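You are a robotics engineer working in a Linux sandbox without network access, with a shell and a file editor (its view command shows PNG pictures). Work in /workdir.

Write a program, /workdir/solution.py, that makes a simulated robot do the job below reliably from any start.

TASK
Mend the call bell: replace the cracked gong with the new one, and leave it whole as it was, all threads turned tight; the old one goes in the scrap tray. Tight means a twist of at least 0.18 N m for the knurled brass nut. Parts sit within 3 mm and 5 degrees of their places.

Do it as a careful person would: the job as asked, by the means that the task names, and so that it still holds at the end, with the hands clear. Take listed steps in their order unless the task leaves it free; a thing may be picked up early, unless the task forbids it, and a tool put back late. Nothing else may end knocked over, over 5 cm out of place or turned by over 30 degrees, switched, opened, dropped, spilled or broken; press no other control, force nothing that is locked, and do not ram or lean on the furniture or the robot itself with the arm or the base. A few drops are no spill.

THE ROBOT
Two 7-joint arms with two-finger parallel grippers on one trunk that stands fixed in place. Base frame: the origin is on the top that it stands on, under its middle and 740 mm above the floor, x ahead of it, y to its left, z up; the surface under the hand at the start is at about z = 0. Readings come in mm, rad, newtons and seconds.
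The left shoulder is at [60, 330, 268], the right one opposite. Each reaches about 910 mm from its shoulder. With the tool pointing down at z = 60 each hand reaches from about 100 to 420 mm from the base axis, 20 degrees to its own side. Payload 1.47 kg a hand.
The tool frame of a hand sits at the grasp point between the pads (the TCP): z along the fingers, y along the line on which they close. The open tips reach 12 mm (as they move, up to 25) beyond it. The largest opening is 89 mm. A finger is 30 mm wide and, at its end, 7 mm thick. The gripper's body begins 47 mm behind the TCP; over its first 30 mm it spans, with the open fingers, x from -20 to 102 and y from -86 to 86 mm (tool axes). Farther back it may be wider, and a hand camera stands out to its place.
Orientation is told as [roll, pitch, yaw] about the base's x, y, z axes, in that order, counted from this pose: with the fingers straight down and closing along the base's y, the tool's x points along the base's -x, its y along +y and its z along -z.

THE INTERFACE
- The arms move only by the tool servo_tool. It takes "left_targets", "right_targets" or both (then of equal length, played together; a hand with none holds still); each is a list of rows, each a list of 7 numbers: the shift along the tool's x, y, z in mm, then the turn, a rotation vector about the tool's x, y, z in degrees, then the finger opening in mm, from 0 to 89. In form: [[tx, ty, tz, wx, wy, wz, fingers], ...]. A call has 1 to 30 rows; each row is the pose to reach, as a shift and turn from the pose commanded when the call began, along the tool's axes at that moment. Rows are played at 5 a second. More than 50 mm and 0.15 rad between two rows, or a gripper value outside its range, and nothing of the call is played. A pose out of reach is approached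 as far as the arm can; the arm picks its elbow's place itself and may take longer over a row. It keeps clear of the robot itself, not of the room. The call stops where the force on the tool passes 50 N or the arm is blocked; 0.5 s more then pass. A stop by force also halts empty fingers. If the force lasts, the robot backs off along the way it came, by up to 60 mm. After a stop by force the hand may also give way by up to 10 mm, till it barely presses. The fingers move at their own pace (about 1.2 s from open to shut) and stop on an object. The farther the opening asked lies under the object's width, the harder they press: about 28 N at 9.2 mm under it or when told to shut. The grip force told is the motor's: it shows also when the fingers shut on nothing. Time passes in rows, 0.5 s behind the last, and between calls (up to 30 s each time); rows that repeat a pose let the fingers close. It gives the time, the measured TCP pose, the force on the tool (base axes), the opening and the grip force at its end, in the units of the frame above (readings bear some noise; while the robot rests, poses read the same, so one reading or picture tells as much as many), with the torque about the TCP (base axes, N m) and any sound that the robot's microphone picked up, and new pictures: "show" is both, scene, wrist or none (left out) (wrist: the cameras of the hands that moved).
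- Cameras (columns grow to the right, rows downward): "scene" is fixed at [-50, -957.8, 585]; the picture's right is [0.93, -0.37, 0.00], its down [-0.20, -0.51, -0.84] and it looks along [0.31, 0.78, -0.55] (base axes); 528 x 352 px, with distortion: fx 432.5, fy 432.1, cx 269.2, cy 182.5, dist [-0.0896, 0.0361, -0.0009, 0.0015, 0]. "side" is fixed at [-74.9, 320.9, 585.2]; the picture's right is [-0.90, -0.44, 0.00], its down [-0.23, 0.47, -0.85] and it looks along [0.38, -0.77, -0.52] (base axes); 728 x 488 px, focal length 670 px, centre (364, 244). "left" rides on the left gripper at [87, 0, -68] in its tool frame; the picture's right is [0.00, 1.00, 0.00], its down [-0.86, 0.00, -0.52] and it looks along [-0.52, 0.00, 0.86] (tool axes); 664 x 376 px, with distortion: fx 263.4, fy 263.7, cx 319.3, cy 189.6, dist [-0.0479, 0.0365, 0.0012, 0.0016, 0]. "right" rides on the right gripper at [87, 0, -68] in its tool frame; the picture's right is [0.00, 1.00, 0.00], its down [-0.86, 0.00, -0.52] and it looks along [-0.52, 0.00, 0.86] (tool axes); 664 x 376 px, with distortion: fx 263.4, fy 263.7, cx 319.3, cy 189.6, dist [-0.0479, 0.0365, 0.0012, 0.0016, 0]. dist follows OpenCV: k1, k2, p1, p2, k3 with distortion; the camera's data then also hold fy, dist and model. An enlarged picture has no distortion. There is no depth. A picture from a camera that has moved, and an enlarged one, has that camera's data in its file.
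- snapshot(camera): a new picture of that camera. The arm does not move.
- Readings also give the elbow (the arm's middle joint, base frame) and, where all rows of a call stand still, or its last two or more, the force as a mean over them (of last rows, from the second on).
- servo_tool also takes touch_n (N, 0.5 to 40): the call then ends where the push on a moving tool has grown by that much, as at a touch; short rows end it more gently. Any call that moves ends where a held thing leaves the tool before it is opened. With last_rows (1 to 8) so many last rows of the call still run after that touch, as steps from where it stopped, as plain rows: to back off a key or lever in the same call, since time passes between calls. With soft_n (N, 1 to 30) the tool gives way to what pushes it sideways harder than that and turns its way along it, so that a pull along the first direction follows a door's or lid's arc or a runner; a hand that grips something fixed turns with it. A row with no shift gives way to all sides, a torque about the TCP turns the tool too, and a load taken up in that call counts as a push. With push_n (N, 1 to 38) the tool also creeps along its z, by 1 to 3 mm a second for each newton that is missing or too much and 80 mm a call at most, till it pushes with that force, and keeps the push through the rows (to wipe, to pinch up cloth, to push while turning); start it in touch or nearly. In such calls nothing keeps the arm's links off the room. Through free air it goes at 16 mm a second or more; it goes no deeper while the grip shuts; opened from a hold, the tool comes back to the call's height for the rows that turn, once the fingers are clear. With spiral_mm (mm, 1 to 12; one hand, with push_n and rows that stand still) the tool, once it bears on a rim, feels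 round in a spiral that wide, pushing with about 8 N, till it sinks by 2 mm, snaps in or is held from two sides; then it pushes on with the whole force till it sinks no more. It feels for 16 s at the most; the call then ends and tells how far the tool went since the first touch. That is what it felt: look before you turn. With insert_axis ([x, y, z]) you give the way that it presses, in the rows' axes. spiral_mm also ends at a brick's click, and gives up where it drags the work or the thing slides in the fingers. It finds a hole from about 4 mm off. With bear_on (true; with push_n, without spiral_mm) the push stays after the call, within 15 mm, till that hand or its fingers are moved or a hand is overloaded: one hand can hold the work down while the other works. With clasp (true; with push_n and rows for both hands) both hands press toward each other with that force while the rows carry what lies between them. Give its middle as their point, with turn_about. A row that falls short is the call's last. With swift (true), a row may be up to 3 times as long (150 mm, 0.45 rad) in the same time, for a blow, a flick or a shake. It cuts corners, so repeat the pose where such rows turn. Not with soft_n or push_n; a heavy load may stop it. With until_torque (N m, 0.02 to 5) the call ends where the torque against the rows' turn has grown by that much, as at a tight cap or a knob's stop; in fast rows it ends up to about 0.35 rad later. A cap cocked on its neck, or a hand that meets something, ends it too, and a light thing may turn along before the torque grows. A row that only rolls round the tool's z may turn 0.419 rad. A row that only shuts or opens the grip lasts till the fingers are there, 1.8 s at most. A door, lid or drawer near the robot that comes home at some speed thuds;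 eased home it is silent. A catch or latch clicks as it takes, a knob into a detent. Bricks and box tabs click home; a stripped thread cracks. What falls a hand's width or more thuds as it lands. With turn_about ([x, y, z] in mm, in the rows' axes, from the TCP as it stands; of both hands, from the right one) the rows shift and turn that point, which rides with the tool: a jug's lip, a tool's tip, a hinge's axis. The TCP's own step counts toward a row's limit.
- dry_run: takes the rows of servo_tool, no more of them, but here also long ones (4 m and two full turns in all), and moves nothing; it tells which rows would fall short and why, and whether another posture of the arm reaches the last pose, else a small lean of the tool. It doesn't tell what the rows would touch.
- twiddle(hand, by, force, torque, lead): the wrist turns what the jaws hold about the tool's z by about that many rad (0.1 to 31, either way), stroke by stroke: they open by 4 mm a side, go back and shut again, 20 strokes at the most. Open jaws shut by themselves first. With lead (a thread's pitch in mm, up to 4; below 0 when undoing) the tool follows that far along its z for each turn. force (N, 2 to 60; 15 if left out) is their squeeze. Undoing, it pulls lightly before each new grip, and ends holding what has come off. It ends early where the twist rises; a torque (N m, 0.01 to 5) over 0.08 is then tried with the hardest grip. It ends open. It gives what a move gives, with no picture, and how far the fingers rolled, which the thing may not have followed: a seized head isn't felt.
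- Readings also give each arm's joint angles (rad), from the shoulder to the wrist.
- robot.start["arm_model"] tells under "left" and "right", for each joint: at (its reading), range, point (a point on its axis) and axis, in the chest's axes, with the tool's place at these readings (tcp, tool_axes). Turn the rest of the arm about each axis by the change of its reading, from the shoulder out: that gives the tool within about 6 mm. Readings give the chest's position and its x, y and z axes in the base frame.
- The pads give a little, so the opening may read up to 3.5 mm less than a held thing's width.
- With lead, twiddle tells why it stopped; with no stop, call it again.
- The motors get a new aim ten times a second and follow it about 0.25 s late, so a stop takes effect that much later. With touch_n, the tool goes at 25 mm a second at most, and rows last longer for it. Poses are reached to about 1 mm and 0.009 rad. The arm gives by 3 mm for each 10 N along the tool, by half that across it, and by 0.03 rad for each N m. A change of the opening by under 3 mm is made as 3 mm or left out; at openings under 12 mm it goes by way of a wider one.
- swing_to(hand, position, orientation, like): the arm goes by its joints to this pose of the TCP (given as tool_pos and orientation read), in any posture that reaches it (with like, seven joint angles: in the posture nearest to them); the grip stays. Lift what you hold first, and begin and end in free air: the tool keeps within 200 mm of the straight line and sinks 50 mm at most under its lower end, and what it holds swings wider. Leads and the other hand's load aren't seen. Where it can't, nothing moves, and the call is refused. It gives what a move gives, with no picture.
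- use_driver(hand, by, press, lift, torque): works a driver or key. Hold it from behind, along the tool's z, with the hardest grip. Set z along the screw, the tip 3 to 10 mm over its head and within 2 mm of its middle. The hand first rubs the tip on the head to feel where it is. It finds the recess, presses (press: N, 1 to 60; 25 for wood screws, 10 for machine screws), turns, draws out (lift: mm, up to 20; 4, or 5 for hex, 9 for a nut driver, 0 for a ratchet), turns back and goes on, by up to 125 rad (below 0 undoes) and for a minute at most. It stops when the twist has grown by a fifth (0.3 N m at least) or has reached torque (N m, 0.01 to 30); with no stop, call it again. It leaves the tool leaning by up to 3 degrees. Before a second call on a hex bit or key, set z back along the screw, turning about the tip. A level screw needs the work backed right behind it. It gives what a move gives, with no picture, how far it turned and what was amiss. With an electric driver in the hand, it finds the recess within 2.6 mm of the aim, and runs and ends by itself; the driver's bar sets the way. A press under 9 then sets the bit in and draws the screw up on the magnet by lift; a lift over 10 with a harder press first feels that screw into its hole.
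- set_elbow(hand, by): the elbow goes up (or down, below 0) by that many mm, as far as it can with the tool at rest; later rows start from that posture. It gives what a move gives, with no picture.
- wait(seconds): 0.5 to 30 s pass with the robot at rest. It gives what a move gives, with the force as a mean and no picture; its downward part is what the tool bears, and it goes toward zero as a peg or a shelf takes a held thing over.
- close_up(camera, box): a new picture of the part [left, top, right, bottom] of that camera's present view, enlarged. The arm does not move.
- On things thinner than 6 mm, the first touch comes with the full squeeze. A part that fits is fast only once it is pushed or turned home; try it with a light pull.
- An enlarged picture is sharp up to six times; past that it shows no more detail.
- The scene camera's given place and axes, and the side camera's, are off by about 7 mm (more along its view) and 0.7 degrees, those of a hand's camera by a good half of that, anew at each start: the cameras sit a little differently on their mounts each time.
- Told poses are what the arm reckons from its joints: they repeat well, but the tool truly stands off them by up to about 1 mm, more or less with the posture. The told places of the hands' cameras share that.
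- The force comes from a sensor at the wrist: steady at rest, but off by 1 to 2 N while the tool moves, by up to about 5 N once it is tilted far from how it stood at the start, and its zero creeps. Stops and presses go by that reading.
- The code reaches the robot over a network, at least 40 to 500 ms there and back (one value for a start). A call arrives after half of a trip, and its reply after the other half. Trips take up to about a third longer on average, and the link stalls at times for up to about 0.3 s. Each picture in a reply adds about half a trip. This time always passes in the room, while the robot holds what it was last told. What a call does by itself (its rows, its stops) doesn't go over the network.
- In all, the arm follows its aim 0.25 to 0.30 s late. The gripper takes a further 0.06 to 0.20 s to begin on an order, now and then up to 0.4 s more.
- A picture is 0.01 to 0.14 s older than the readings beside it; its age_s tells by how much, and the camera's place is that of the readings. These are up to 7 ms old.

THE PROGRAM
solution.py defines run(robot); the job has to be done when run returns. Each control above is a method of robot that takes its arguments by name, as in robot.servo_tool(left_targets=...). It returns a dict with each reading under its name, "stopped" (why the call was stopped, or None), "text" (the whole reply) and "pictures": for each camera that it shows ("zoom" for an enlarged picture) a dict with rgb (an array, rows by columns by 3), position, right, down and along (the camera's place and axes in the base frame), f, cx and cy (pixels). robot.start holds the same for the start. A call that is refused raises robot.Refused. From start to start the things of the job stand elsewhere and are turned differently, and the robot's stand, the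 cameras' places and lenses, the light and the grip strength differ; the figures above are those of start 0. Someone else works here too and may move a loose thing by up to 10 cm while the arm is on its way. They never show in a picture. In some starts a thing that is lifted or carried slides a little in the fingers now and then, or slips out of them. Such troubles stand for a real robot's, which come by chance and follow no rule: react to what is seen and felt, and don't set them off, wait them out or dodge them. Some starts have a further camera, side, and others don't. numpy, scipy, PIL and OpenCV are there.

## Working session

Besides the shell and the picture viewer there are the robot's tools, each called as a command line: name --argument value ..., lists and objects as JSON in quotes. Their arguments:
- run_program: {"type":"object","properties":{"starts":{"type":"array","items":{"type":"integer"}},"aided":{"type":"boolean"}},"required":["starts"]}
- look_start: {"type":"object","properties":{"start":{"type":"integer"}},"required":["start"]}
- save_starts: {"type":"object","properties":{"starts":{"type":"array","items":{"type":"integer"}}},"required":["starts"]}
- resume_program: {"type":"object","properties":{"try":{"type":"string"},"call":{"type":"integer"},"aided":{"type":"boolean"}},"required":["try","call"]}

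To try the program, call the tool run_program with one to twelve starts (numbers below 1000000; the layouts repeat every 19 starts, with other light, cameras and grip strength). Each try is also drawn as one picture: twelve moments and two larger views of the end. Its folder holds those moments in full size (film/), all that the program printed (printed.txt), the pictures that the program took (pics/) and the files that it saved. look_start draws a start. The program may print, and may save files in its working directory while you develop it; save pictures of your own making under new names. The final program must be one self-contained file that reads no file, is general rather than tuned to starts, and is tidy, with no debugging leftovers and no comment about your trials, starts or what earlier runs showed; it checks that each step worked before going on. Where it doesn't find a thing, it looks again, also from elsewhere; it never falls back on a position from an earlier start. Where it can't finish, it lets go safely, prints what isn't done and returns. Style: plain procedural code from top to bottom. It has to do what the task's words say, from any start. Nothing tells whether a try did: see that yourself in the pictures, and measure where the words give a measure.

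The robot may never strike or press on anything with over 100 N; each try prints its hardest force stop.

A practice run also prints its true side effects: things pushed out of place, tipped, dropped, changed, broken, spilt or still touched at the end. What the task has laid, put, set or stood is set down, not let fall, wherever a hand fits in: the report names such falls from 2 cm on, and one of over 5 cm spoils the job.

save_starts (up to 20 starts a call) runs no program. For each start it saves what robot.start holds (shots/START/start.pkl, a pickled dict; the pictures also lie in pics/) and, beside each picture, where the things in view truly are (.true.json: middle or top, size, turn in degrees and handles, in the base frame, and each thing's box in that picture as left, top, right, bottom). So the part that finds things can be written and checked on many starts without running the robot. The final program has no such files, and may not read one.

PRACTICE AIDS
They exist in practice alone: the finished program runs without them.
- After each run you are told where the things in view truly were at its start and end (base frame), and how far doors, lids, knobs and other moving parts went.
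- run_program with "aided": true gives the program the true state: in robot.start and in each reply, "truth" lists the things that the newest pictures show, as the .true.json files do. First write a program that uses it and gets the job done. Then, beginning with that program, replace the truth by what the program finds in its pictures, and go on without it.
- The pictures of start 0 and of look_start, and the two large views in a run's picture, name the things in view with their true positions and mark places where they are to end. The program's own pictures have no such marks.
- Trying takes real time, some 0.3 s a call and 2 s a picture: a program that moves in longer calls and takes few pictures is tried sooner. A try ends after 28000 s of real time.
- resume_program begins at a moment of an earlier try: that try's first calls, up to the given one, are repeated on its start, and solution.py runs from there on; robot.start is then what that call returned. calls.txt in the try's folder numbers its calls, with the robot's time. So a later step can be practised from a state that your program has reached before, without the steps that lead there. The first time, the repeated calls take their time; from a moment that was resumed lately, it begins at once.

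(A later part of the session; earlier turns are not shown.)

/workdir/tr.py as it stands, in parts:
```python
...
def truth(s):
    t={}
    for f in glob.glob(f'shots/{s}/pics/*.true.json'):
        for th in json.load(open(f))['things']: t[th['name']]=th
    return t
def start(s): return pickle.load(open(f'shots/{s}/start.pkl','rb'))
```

```bash
cd /workdir && ls && cat dev/base.py && cat tr.py && ls runs shots
```

```text
dev
mont.py
pics
runs
shots
solution.py
start0
tr.py
import numpy as np, cv2, pickle
from scipy.spatial.transform import Rotation as Rot
R0=np.diag([-1.,1.,-1.])
S={}
def upd(r):
    S.update({k:v for k,v in r.items() if k!='pictures'})
    return r
def pose(h):
    return np.array(S[h+'_tool_pos'],float), Rot.from_euler('xyz',S[h+'_orientation']).as_matrix()@R0
def down(yaw=0,pitch=0,roll=0):
    return Rot.from_euler('xyz',[roll,pitch,yaw],degrees=True).as_matrix()@R0
def rows_to(h,p,R,w,step=40,astep=0.13,minrows=1):
    p0,Ra=pose(h)
    d=Ra.T@(np.array(p,float)-p0); rv=Rot.from_matrix(Ra.T@R).as_rotvec()
    n=max(minrows,int(np.ceil(np.linalg.norm(d)/step)),int(np.ceil(np.linalg.norm(rv)/astep)))
    return [[*map(float,d*k/n),*map(float,np.degrees(rv)*k/n),float(w)] for k in range(1,n+1)]
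def brief(h,r,tag=''):
    ex=' / '.join(l for l in r['text'].split('\n') if not l.startswith(('left_','right_','chest','clock','truth','right joints','left joints')))
    ex=ex.replace('the force on the tool changed by as much as was asked; the commanded pose now lies on the row\'s line, as far along as the tool got','touch')
    print(tag,h[0],'t',r['clock'],'p',r[h+'_tool_pos'],'o',r[h+'_orientation'],'F',r[h+'_force'],'T',r[h+'_ft_torque'],'w',r[h+'_gripper_width'],'g',r[h+'_grip_force'],'|',ex[:500])
def tru(r,names=('gong','cracked gong','red collar','knurled brass nut','cream plunger cap','black bell base')):
    T=r.get('truth'); T=T['things'] if isinstance(T,dict) else T
    print('   TRUE','; '.join(f"{t['name']} {t['centre']} y{t['yaw']} t{t['tilt']}" for t in T if t['name'] in names))
def move(robot,h,p,R,w,step=40,tag='',hold=0,**kw):
    for _ in range(3):
        rows=rows_to(h,p,R,w,step)
        rows+= [rows[-1]]*hold
        r=upd(robot.servo_tool(**{h+'_targets':rows[:30]},**kw))
        brief(h,r,tag)
        if len(rows)<=30 or r['stopped']: break
    return r
def rel(robot,h,rows,tag='',**kw):
    r=upd(robot.servo_tool(**{h+'_targets':rows},**kw)); brief(h,r,tag); return r
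def proj(c,P):
    d=np.atleast_2d(P)-c['position']
    x=d@c['right']/(d@c['along']); y=d@c['down']/(d@c['along'])
    if c.get('dist') is not None:
        k1,k2,p1,p2,k3=c['dist']; r2=x*x+y*y; q=1+k1*r2+k2*r2**2+k3*r2**3
        x,y=x*q+2*p1*x*y+p2*(r2+2*x*x), y*q+p1*(r2+2*y*y)+2*p2*x*y
    return np.c_[c['cx']+c['f']*x,c['cy']+c.get('fy',c['f'])*y]
def zoom(robot,cam,P,rad,c=None):
    if c is None: c=robot.snapshot(camera=cam)['pictures'][cam]
    u,v=proj(c,np.array(P,float))[0]; s=rad*c['f']/((np.array(P)-c['position'])@c['along'])
    H,W=c['rgb'].shape[:2]
    box=[int(max(0,u-s)),int(max(0,v-s)),int(min(W,u+s)),int(min(H,v+s))]
    r=robot.close_up(camera=cam,box=box); z=r['pictures']['zoom']
    return z
def fk(m,q):
    R=np.eye(3);t=np.zeros(3);pts=[]
    for a,p,ax,qq in zip(m['at'],m['point'],m['axis'],q):
        p=np.array(p);ax=np.array(ax);pts.append(R@p+t)
        Q=Rot.from_rotvec(ax/np.linalg.norm(ax)*(qq-a)).as_matrix()
        t=R@(p-Q@p)+t;R=R@Q
    return np.array(pts+[R@m['tcp']+t])+[0,0,268]
def joints(robot,h,M=None):
    q=S[h+'_joint angles'];P=fk((M or robot.start['arm_model'])[h],q)
    print('   q',q,'elbow',P[3].round(),'j6',P[5].round())
def lean(az,th):
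    a,t=np.radians([az,th]);u=np.array([np.cos(a),np.sin(a),0]);Z=np.array([0,0,1.])
    z=u*np.sin(t)-Z*np.cos(t);x=u*np.cos(t)+Z*np.sin(t)
    return np.c_[x,np.cross(z,x),z]
def tip(w): return float(np.interp(w,[0,18,24,30,40,56,62,75,89],[24.8,25.7,25.7,25.4,24.9,22.5,21,17.8,12.8]))
def yawto(robot,h,p,yaw,w):
    p0,Ra=pose(h); y0=S[h+'_orientation'][2]; sg=1 if h=='left' else -1
    d=(np.radians(yaw)-y0+np.pi)%(2*np.pi)-np.pi
    q=S[h+'_joint angles'][6]
    d=min([d,d+2*np.pi,d-2*np.pi],key=lambda e:abs(q+sg*e))
    n=int(max(abs(d)/0.14,np.linalg.norm(np.array(p)-p0)/40))+1
    T=[(p0+(np.array(p)-p0)*k/n,down(np.degrees(y0+d*k/n))) for k in range(1,n+1)]
    for i in range(0,n,30):
        p0,Ra=pose(h)
        rel(robot,h,[[*map(float,Ra.T@(pp-p0)),*map(float,Rot.from_matrix(Ra.T@R).as_rotvec(degrees=True)),w] for pp,R in T[i:i+30]])
import json,glob,pickle
def truth(s):
    t={}
    for f in glob.glob(f'shots/{s}/pics/*.true.json'):
        for th in json.load(open(f))['things']: t[th['name']]=th
    return t
def start(s): return pickle.load(open(f'shots/{s}/start.pkl','rb'))
runs:
002_start0
003_start2
004_start2
005_start1
006_start1
007_start1
008_start1
009_start1
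010_start1
011_start1
012_start1
013_start1
014_start1
015_start1
016_start1
017_start1
018_start1
019_start1
020_start1

shots:
0
1
10
11
12
13
14
15
16
17
18
19
2
3
4
5
6
7
8
9
```

```bash
cd /workdir && for f in dev/e4.py dev/e12.py dev/e17.py dev/e18.py; do echo "#### $f"; cat $f; done
```

```text
#### dev/e4.py
def run(robot):
    upd(robot.start)
    B=np.array([270,-430,0.])
    h,o='right','left'
    move(robot,h,[250,-600,280],down(45),40)
    move(robot,h,B+[0,-60,200],down(100),40); joints(robot,h)
    az=-85;u=np.array([np.cos(np.radians(az)),np.sin(np.radians(az)),0])
    move(robot,o,[300,-100,280],down(50),76)
    move(robot,o,B-u*290+[0,0,160],lean(az,30),76); joints(robot,o)
    R=lean(az,66)
    def tcp(c): return c+15*R[:,0]-tip(76)*R[:,2]
    move(robot,o,tcp(B-u*180+[0,0,70]),R,76); joints(robot,o)
    move(robot,o,tcp(B-u*70+[0,0,45]),R,76); joints(robot,o)
    move(robot,o,tcp(B-u*10+[0,0,22]),R,72,step=15,hold=1,show='both'); joints(robot,o)
    move(robot,o,tcp(B-u*10+[0,0,0]),R,72,step=1,touch_n=3)
    for k in range(3):
        d=R.T@[0,0,-1.2]
        r=rel(robot,o,[[*d,0,0,0,72]]*3)
    move(robot,h,B+[0,-30,150],lean(az,0),40,hold=1); joints(robot,h)
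    r=move(robot,h,B+[0,0,99],lean(az,0),40,step=5,hold=1,touch_n=5,show='both'); joints(robot,h);tru(r);brief(o,r)
    zoom(robot,'side',B+[0,50,80],200)
    zoom(robot,'scene',B+[0,0,80],120)
#### dev/e12.py
def run(robot):
    upd(robot.start)
    h,o='right','left';Z=np.array([0,0,1.])
    N=('knurled brass nut','black bell base','gong')
    r=upd(robot.twiddle(hand=h,by=31,force=25,lead=1.25,torque=0.08)); brief(h,r,'TW')
    tru(robot.snapshot(camera='scene'),N)
    B=pose(h)[0]*[1,1,0]
    yawto(robot,h,B+Z*83,95,38)
    move(robot,h,B+Z*125,down(95),38);move(robot,h,B+[0,-40,160],down(95),38)
    az=-85;u=np.array([np.cos(np.radians(az)),np.sin(np.radians(az)),0])
    R=lean(az,68);W=64
    def tcp(c): return c+15*R[:,0]-tip(W)*R[:,2]
    move(robot,o,tcp(B-u*180+[0,0,70]),R,W)
    move(robot,o,tcp(B-u*70+[0,0,35]),R,W)
    r=move(robot,o,tcp(B-u*15+[0,0,22]),R,W,step=15,hold=2,show='wrist')
    F0=np.array(r[o+'_force'])
    move(robot,o,tcp(B-u*15+[0,0,0]),R,W,step=1,touch_n=3)
    for k in range(6):
        F=np.array(S[o+'_force'])-F0
        d=R.T@[F[0]*0.3,F[1]*0.15,np.clip((F[2]-18)*0.6,-5,5)]
        r=rel(robot,o,[[*d,0,0,0,W]]*3,tag='HOLD')
    move(robot,h,B+Z*125,down(95),38)
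    move(robot,h,B+Z*83,down(95),38,step=5,touch_n=5)
    for sg in (1,-1):
        r=robot.dry_run(**{h+'_targets':[[0,0,0,0,0,sg*5*k,38] for k in range(1,20)]});print(r['text'][:400],[k for k in r])
    tru(robot.snapshot(camera='scene'),N)
#### dev/e17.py
def run(robot):
    upd(robot.start)
    h,o='right','left';Z=np.array([0,0,1.])
    N=('knurled brass nut','red collar','gong','black bell base')
    def tr():
        T=robot.snapshot(camera='scene')['truth'];T=T['things'] if isinstance(T,dict) else T
        T={t['name']:t for t in T};print(' ',[int(T[n]['yaw']) for n in N if n in T]);return T
    def cyc(seq):
      for sg,n in seq:
       for k in range(n):
        r=upd(robot.servo_tool(right_targets=[[0,0,0,0,0,sg*1.0,0]]*5))
        print(round(np.degrees(r['right_orientation'][2]),1),r['right_ft_torque'][2],r['right_gripper_width'],end=' | ')
        if k%4==3: tr()
    upd(robot.wait(seconds=0.5))
    B=np.array([269.3,-429.7,0])
    yawto(robot,h,B+Z*83,95,38)
    move(robot,h,B+Z*83,down(95),38,hold=1)
    r=rel(robot,h,[[0,0,0,0,0,0,0]]*2,tag='GRIP')
    print('NOHOLD');cyc(((1,8),(-1,12),(1,4)))
    rel(robot,h,[[0,0,0,0,0,0,38]]*2)
    az=-85;u=np.array([np.cos(np.radians(az)),np.sin(np.radians(az)),0])
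    R=lean(az,68);W=66
    def tcp(c): return c+15*R[:,0]-tip(W)*R[:,2]
    move(robot,o,tcp(B-u*180+[0,0,70]),R,W)
    move(robot,o,tcp(B-u*70+[0,0,35]),R,W)
    r=move(robot,o,tcp(B-u*20+[0,0,22]),R,W,step=15,hold=2)
    move(robot,o,tcp(B-u*20+[0,0,0]),R,W,step=1,touch_n=3)
    for k in range(5):
        F=np.array(S[o+'_force'])
        d=R.T@[F[0]*0.3,F[1]*0.15,np.clip((F[2]-12)*0.6,-5,5)]
        r=rel(robot,o,[[*d,0,0,0,S[o+'_gripper_width']]]*3,tag='HOLD')
    T=tr()
    move(robot,h,B+Z*83,down(T[N[0]]['yaw']),38,hold=1)
    r=rel(robot,h,[[0,0,0,0,0,0,0]]*2,tag='GRIP')
    print('HOLD');cyc(((1,20),))
    rel(robot,h,[[0,0,0,0,0,0,38]]*2)
    p,R=pose(o);move(robot,o,p+Z*25-u*10,R,70,step=6)
    T=tr()
    move(robot,h,B+Z*83,down(T[N[0]]['yaw']),38,hold=1)
    r=rel(robot,h,[[0,0,0,0,0,0,0]]*2,tag='GRIP')
    print('NOHOLD');cyc(((1,4),(-1,16)))
#### dev/e18.py
def run(robot):
    upd(robot.start)
    h,o='right','left';Z=np.array([0,0,1.])
    N=('black bell base','cream plunger cap')
    B=np.array([269.7,-429.9,0]);Rw=down(95)
    for k in range(6):
        r=rel(robot,h,[[0,0,1.5,0,0,0,0]]*3,tag='PUSH')
    tru(robot.snapshot(camera='scene'),N)
    rel(robot,h,[[0,0,-7,0,0,0,0]]*3)
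    for k in range(4):
        r=rel(robot,h,[[0,0,-1.5,0,0,0,0]]*3,tag='PULL')
    tru(robot.snapshot(camera='scene'),N)
```

View /workdir/start0/pics/000_scene.png

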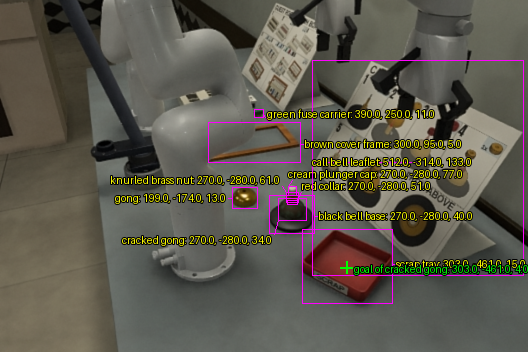

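View /workdir/start0/pics/000_right.png

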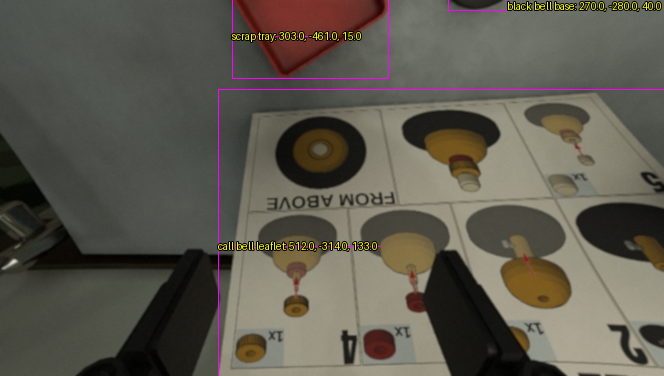

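```bash
cd /workdir && cat mont.py && python3 -c "
from tr import *
for s in range(20):
    t=truth(s)
    print(s, '; '.join(f\"{n[:14]} {[round(x) for x in th.get('centre',th.get('top'))][:2]} y{round(th['yaw'])}\" for n,th in t.items() if n not in ('cracked gong','red collar','knurled brass nut','cream plunger cap')))
print(truth(0))
st=start(0); print(st.keys()); print({k:(v if k!='rgb' else v.shape) for k,v in st['pictures']['right'].items()})
"; ls runs/010_start1/pics | head -100
```

```text
import sys,cv2,numpy as np
out=sys.argv[1]; n=int(sys.argv[2]); fs=sys.argv[3:]
ims=[cv2.imread(f) for f in fs]
W=max(i.shape[1] for i in ims);H=max(i.shape[0] for i in ims)
R=(len(ims)+n-1)//n
M=np.zeros((R*H,n*W,3),np.uint8)
for k,i in enumerate(ims):
    i=i.copy();cv2.putText(i,fs[k].split('/')[-1],(4,14),0,0.45,(0,255,255),1)
    M[k//n*H:k//n*H+i.shape[0],k%n*W:k%n*W+i.shape[1]]=i
if M.shape[1]>1600: M=cv2.resize(M,None,fx=1600/M.shape[1],fy=1600/M.shape[1],interpolation=cv2.INTER_AREA)
cv2.imwrite(out,M)
0 gong [199, -174] y-5; scrap [303, -461] y-60; call bell leaf [512, -314] y-86; scrap tray [303, -461] y-60; black bell bas [270, -280] y-90; brown cover fr [300, 95] y-3; green fuse car [390, 250] y-91
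1 gong [264, -218] y-156; scrap [298, -643] y-105; brown cover fr [300, -55] y-3; green fuse car [390, 100] y-91; red lens [310, 75] y-90; scrap tray [298, -643] y-105; brown fan knob [195, 75] y-92; switch board l [569, 300] y-90
2 gong [173, -156] y-145; scrap [314, -439] y-91; scrap tray [314, -439] y-91; brown cover fr [350, 95] y-3; call bell leaf [549, -290] y-92; black bell bas [320, -280] y-90; red lens [360, 225] y-90; green fuse car [440, 250] y-91; brown fan knob [245, 225] y-92
3 gong [293, -249] y-54; scrap [270, -589] y-112; black bell bas [320, -380] y-90; brown cover fr [350, -5] y-3; scrap tray [270, -589] y-112; red lens [360, 125] y-90; green fuse car [440, 150] y-91; call bell leaf [591, -393] y-83; brown fan knob [245, 125] y-92
4 gong [340, -224] y-38; scrap [286, -509] y-121; call bell leaf [514, -418] y-91; brown cover fr [300, 45] y-3; scrap tray [286, -509] y-121; green fuse car [390, 200] y-91; red lens [310, 175] y-90; black bell bas [270, -330] y-90
5 gong [291, -246] y-110; scrap [255, -590] y-80; brown cover fr [300, -5] y-3; scrap tray [255, -590] y-80; red lens [310, 125] y-90; green fuse car [390, 150] y-91; brown fan knob [195, 125] y-92
6 gong [248, -229] y176; scrap [263, -503] y-75; call bell leaf [549, -452] y-90; black bell bas [320, -330] y-90; brown cover fr [350, 45] y-3; scrap tray [263, -503] y-75; green fuse car [440, 200] y-91; red lens [360, 175] y-90
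7 gong [352, -177] y-51; scrap [288, -542] y-112; scrap tray [288, -542] y-112; call bell leaf [586, -357] y-94; brown cover fr [350, 45] y-3; black bell bas [320, -330] y-90; green fuse car [440, 200] y-91; red lens [360, 175] y-90; brown fan knob [245, 175] y-92
8 gong [195, 315] y-140; scrap [159, -47] y-112; call bell leaf [487, 174] y-88; green fuse car [340, 650] y-91; brown cover fr [250, 495] y-3; red lens [260, 625] y-90; brown fan knob [145, 625] y-92; switch board l [519, 850] y-90; black bell bas [220, 120] y-90
9 gong [191, -35] y101; scrap [277, -385] y-101; call bell leaf [498, -294] y-88; black bell bas [270, -230] y-90; brown cover fr [300, 145] y-3; scrap tray [277, -385] y-101; green fuse car [390, 300] y-91; red lens [310, 275] y-90
10 gong [418, 258] y40; call bell leaf [533, -20] y-135; black bell bas [311, 141] y-135; scrap tray [170, 8] y-119; brown cover fr [598, 385] y-48; brown fan knob [615, 552] y-137; red lens [697, 470] y-135
11 gong [434, -205] y-83; scrap [322, -520] y-114; call bell leaf [599, -349] y-89; brown cover fr [350, 95] y-3; scrap tray [322, -520] y-114; black bell bas [320, -280] y-90; red lens [360, 225] y-90; green fuse car [440, 250] y-91
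12 gong [388, -194] y-47; scrap [273, -526] y-107; brown cover fr [350, -5] y-3; red lens [360, 125] y-90; black bell bas [320, -380] y-90; call bell leaf [608, -372] y-91; scrap tray [273, -526] y-107; green fuse car [440, 150] y-91
13 gong [247, -246] y15; scrap [253, -584] y-89; brown cover fr [300, -5] y-3; green fuse car [390, 150] y-91; scrap tray [253, -584] y-89; red lens [310, 125] y-90; black bell bas [270, -380] y-90
14 gong [250, 252] y164; scrap [162, -45] y-121; call bell leaf [487, 113] y-86; brown cover fr [250, 495] y-3; green fuse car [340, 650] y-91; black bell bas [220, 120] y-90; brown fan knob [145, 625] y-92; scrap tray [162, -45] y-121; switch board l [519, 850] y-90
15 gong [343, -238] y98; scrap [306, -521] y-96; brown cover fr [300, -5] y-3; green fuse car [390, 150] y-91; red lens [310, 125] y-90; brown fan knob [195, 125] y-92; call bell leaf [538, -386] y-94
16 gong [238, 0] y-145; scrap [319, -404] y-97; call bell leaf [538, -282] y-92; black bell bas [270, -230] y-90; brown cover fr [300, 145] y-3; scrap tray [319, -404] y-97; green fuse car [390, 300] y-91; red lens [310, 275] y-90
17 gong [281, -172] y-79; scrap [291, -537] y-96; brown cover fr [350, -5] y-3; red lens [360, 125] y-90; green fuse car [440, 150] y-91; scrap tray [291, -537] y-96; brown fan knob [245, 125] y-92; call bell leaf [588, -369] y-85; black bell bas [320, -380] y-90
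18 gong [216, -303] y-80; scrap [324, -492] y-53; brown cover fr [350, 95] y-3; scrap tray [324, -492] y-53; call bell leaf [566, -349] y-93; black bell bas [320, -280] y-90; red lens [360, 225] y-90; green fuse car [440, 250] y-91
19 gong [199, -174] y-5; scrap [303, -461] y-60; call bell leaf [512, -314] y-86; brown cover fr [300, 95] y-3; scrap tray [303, -461] y-60; green fuse car [390, 250] y-91; red lens [310, 225] y-90; black bell bas [270, -280] y-90
{'gong': {'name': 'gong', 'centre': [199.0, -174.0, 13.0], 'size': [58.0, 58.0, 26.0], 'yaw': -5.0, 'tilt': 0, 'foot_top_z': [0.0, 26.0]}, 'red collar': {'name': 'red collar', 'centre': [270.0, -280.0, 51.0], 'size': [22.0, 21.0, 9.0], 'yaw': -90.0, 'tilt': 0, 'foot_top_z': [47.0, 56.0]}, 'knurled brass nut': {'name': 'knurled brass nut', 'centre': [270.0, -280.0, 61.0], 'size': [26.0, 25.0, 10.0], 'yaw': -90.0, 'tilt': 0, 'foot_top_z': [56.0, 66.0]}, 'cream plunger cap': {'name': 'cream plunger cap', 'centre': [270.0, -280.0, 77.0], 'size': [18.0, 18.0, 13.0], 'yaw': -90.0, 'tilt': 0, 'foot_top_z': [71.0, 84.0]}, 'cracked gong': {'name': 'cracked gong', 'centre': [270.0, -280.0, 34.0], 'size': [58.0, 58.0, 26.0], 'yaw': -90.0, 'tilt': 0, 'foot_top_z': [21.0, 47.0]}, 'scrap': {'name': 'scrap', 'top': [303.0, -461.0, 4.0], 'size': [124.0, 114.0], 'yaw': -60.0}, 'call bell leaflet': {'name': 'call bell leaflet', 'centre': [512.0, -314.0, 133.0], 'size': [420.0, 193.0, 265.0], 'yaw': -86.0, 'tilt': 0, 'foot_top_z': [0.0, 265.0], 'box': [-42, 66, 311, 369]}, 'scrap tray': {'name': 'scrap tray', 'centre': [303.0, -461.0, 15.0], 'size': [130.0, 120.0, 30.0], 'yaw': -60.0, 'tilt': 0, 'foot_top_z': [0.0, 30.0], 'box': [-46, -18, 50, 55]}, 'black bell base': {'name': 'black bell base', 'centre': [270.0, -280.0, 40.0], 'size':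 [96.0, 96.0, 79.0], 'yaw': -90.0, 'tilt': 0, 'foot_top_z': [0.0, 79.0]}, 'brown cover frame': {'name': 'brown cover frame', 'centre': [300.0, 95.0, 5.0], 'size': [262.0, 150.0, 9.0], 'yaw': -3.0, 'tilt': 0, 'foot_top_z': [0.0, 9.0], 'box': [392, -5, 549, 97]}, 'green fuse carrier': {'name': 'green fuse carrier', 'centre': [390.0, 250.0, 11.0], 'size': [16.0, 32.0, 22.0], 'yaw': -91.0, 'tilt': 0, 'foot_top_z': [0.0, 22.0], 'box': [577, 41, 622, 74]}}
dict_keys(['stopped', 'text', 'clock', 'left_tool_pos', 'left_orientation', 'left_force', 'left_ft_torque', 'left_gripper_width', 'left_grip_force', 'left_joint angles', 'left_elbow', 'right_tool_pos', 'right_orientation', 'right_force', 'right_ft_torque', 'right_gripper_width', 'right_grip_force', 'right_joint angles', 'right_elbow', 'chest position', 'chest axes', 'pictures', 'arm_model'])
{'position': array([ 342.3, -444. ,  343.7]), 'right': array([ 0.    ,  1.    , -0.0011]), 'down': array([8.558e-01, 5.000e-04, 5.173e-01]), 'along': array([ 0.5173, -0.001 , -0.8558]), 'f': 263.4, 'cx': 319.3, 'cy': 189.6, 'fy': 263.7, 'dist': array([-0.0479,  0.0365,  0.0012,  0.0016,  0.    ]), 'model': 'radial', 'age_s': 0.116, 'rgb': (376, 664, 3)}
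090_zoom.json
090_zoom.png
098_right.json
098_right.png
099_zoom.json
099_zoom.png
105_right.json
105_right.png
106_zoom.json
106_zoom.png
111_right.json
111_right.png
112_zoom.json
112_zoom.png
118_right.json
118_right.png
119_zoom.json
119_zoom.png
125_right.json
125_right.png
126_left.json
126_left.png
127_zoom.json
127_zoom.png
128_scene.json
128_scene.png
129_zoom.json
129_zoom.png
134_right.json
134_right.png
135_zoom.json
135_zoom.png
138_right.json
138_right.png
140_zoom.json
140_zoom.png
141_right.json
141_right.png
```

```bash
cd /workdir && python3 mont.py pics/m.png 3 runs/010_start1/pics/{090_zoom,098_right,099_zoom,105_right,106_zoom,111_right,118_right,119_zoom,125_right,126_left,127_zoom,134_right,135_zoom,138_right,140_zoom}.png; ls runs/*/pics | head -150 | tr '\n' ' '; cat runs/010_start1/calls.txt | tail -30
```

```text
runs/002_start0/pics: 000_left.json 000_left.png 000_right.json 000_right.png 000_scene.json 000_scene.png 000_side.json 000_side.png 001_zoom.json 001_zoom.png 002_zoom.json 002_zoom.png 003_zoom.json 003_zoom.png 005_right.json 005_right.png 006_zoom.json 006_zoom.png 007_zoom.json 007_zoom.png 008_right.json 008_right.png 010_zoom.json 010_zoom.png 011_right.json 011_right.png 012_zoom.json 012_zoom.png 014_right.json 014_right.png 015_zoom.json 015_zoom.png  runs/003_start2/pics: 000_left.json 000_left.png 000_right.json 000_right.png 000_scene.json 000_scene.png 000_side.json 000_side.png 041_right.json 041_right.png  runs/004_start2/pics: 042_right.json 042_right.png 049_scene.json 049_scene.png 050_scene.json 050_scene.png 051_scene.json 051_scene.png 052_scene.json 052_scene.png 053_scene.json 053_scene.png 054_scene.json 054_scene.png 055_scene.json 055_scene.png 056_scene.json 056_scene.png 057_scene.json 057_scene.png 058_scene.json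 058_scene.png 059_scene.json 059_scene.png 060_side.json 060_side.png 061_zoom.json 061_zoom.png 062_right.json 062_right.png 062_scene.json 062_scene.png 063_side.json 063_side.png 064_zoom.json 064_zoom.png 065_right.json 065_right.png 066_zoom.json 066_zoom.png  runs/005_start1/pics: 000_left.json 000_left.png 000_right.json 000_right.png 000_scene.json 000_scene.png 000_side.json 000_side.png 007_left.json 007_left.png 007_scene.json 007_scene.png 015_side.json 015_side.png 016_zoom.json 016_zoom.png 017_scene.json 017_scene.png 018_zoom.json 018_zoom.png 020_right.json 020_right.png 020_scene.json 020_scene.png 021_side.json 021_side.png 022_zoom.json 022_zoom.png 023_scene.json 023_scene.png 024_zoom.json 024_zoom.png  runs/006_start1/pics: 000_left.json 000_left.png 000_right.json 000_right.png 000_scene.json 000_scene.png 000_side.json 000_side.png 009_left.json 009_left.png 009_scene.json 009_scene.png 016_right.json 016_right.png 016_scene.json 016_scene.png 017_side.json 017_side.png 018_zoom.json 018_zoom.png 019_scene.json 019_scene.png 020_zoom.json 020_zoom.png  runs/007_start1/pics: 022_zoom.json 85 314.3 s servo_tool
86 315.9 s servo_tool
87 316.9 s servo_tool
88 317.3 s close_up
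89 318.7 s servo_tool
90 320.2 s servo_tool
91 324.4 s servo_tool
92 326.2 s servo_tool
93 332.1 s servo_tool
94 332.6 s close_up
95 334.7 s servo_tool
96 336.1 s servo_tool
97 339.7 s servo_tool
98 341.3 s servo_tool
99 342.7 s servo_tool
100 343.1 s snapshot
101 343.6 s close_up
102 344.0 s snapshot
103 344.4 s close_up
104 346.2 s servo_tool
105 349.0 s servo_tool
106 351.0 s servo_tool
107 353.1 s servo_tool
108 354.3 s servo_tool
109 354.7 s close_up
110 357.7 s servo_tool
111 359.7 s servo_tool
112 362.3 s servo_tool
113 362.7 s close_up
114 365.2 s servo_tool
```

View /workdir/pics/m.png

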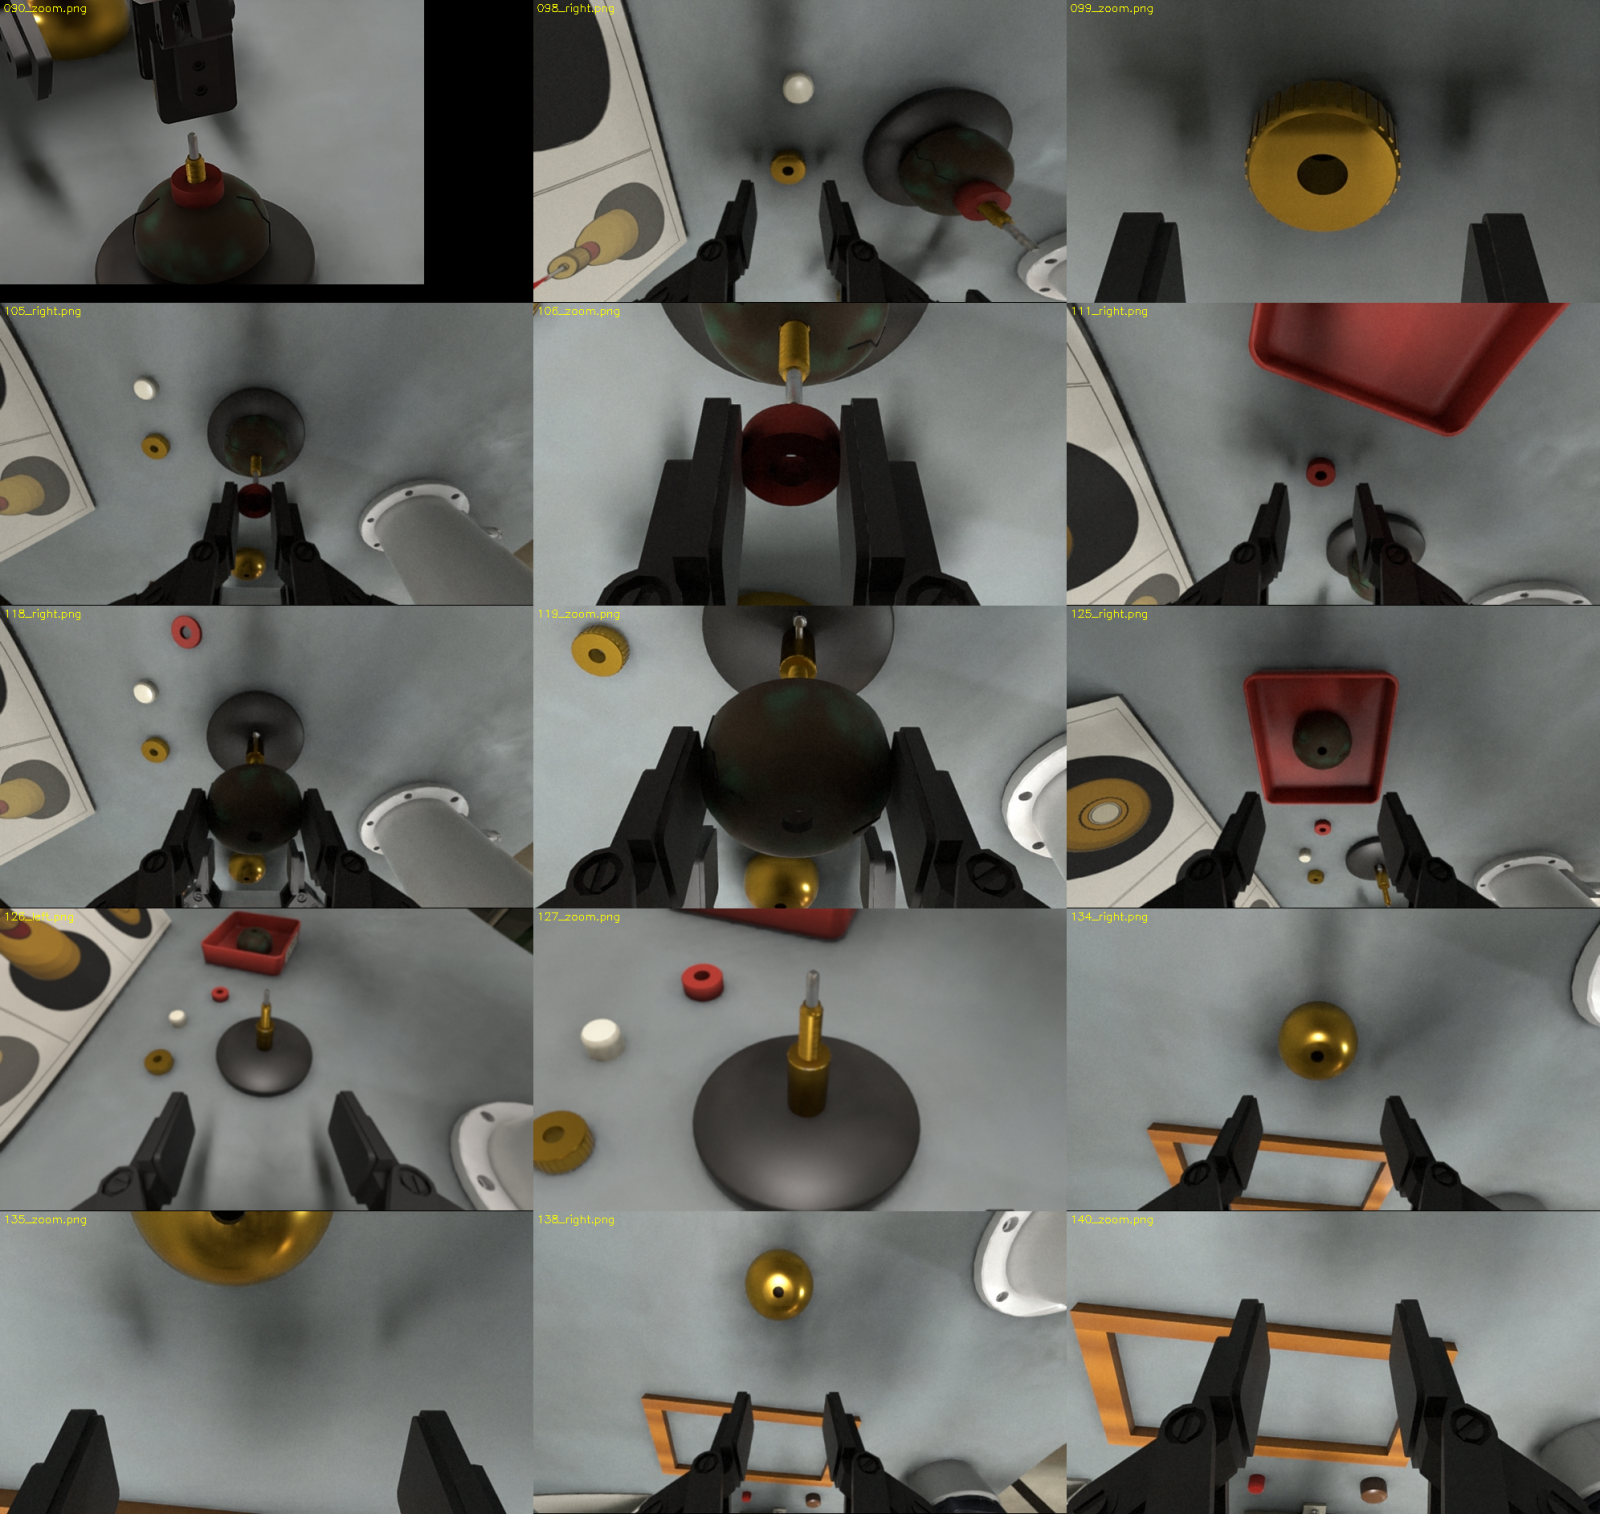

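```bash
cd /workdir && python3 mont.py pics/m.png 2 runs/006_start1/pics/{017_side,018_zoom,019_scene,020_zoom}.png; python3 mont.py pics/m2.png 4 shots/{2,5,7,8,9,10,11,14,15,16,17,18}/pics/*scene.png; ls shots/2/pics
```

```text
000_left.json
000_left.png
000_left.true.json
000_right.json
000_right.png
000_right.true.json
000_scene.json
000_scene.png
000_scene.true.json
000_side.json
000_side.png
000_side.true.json
```

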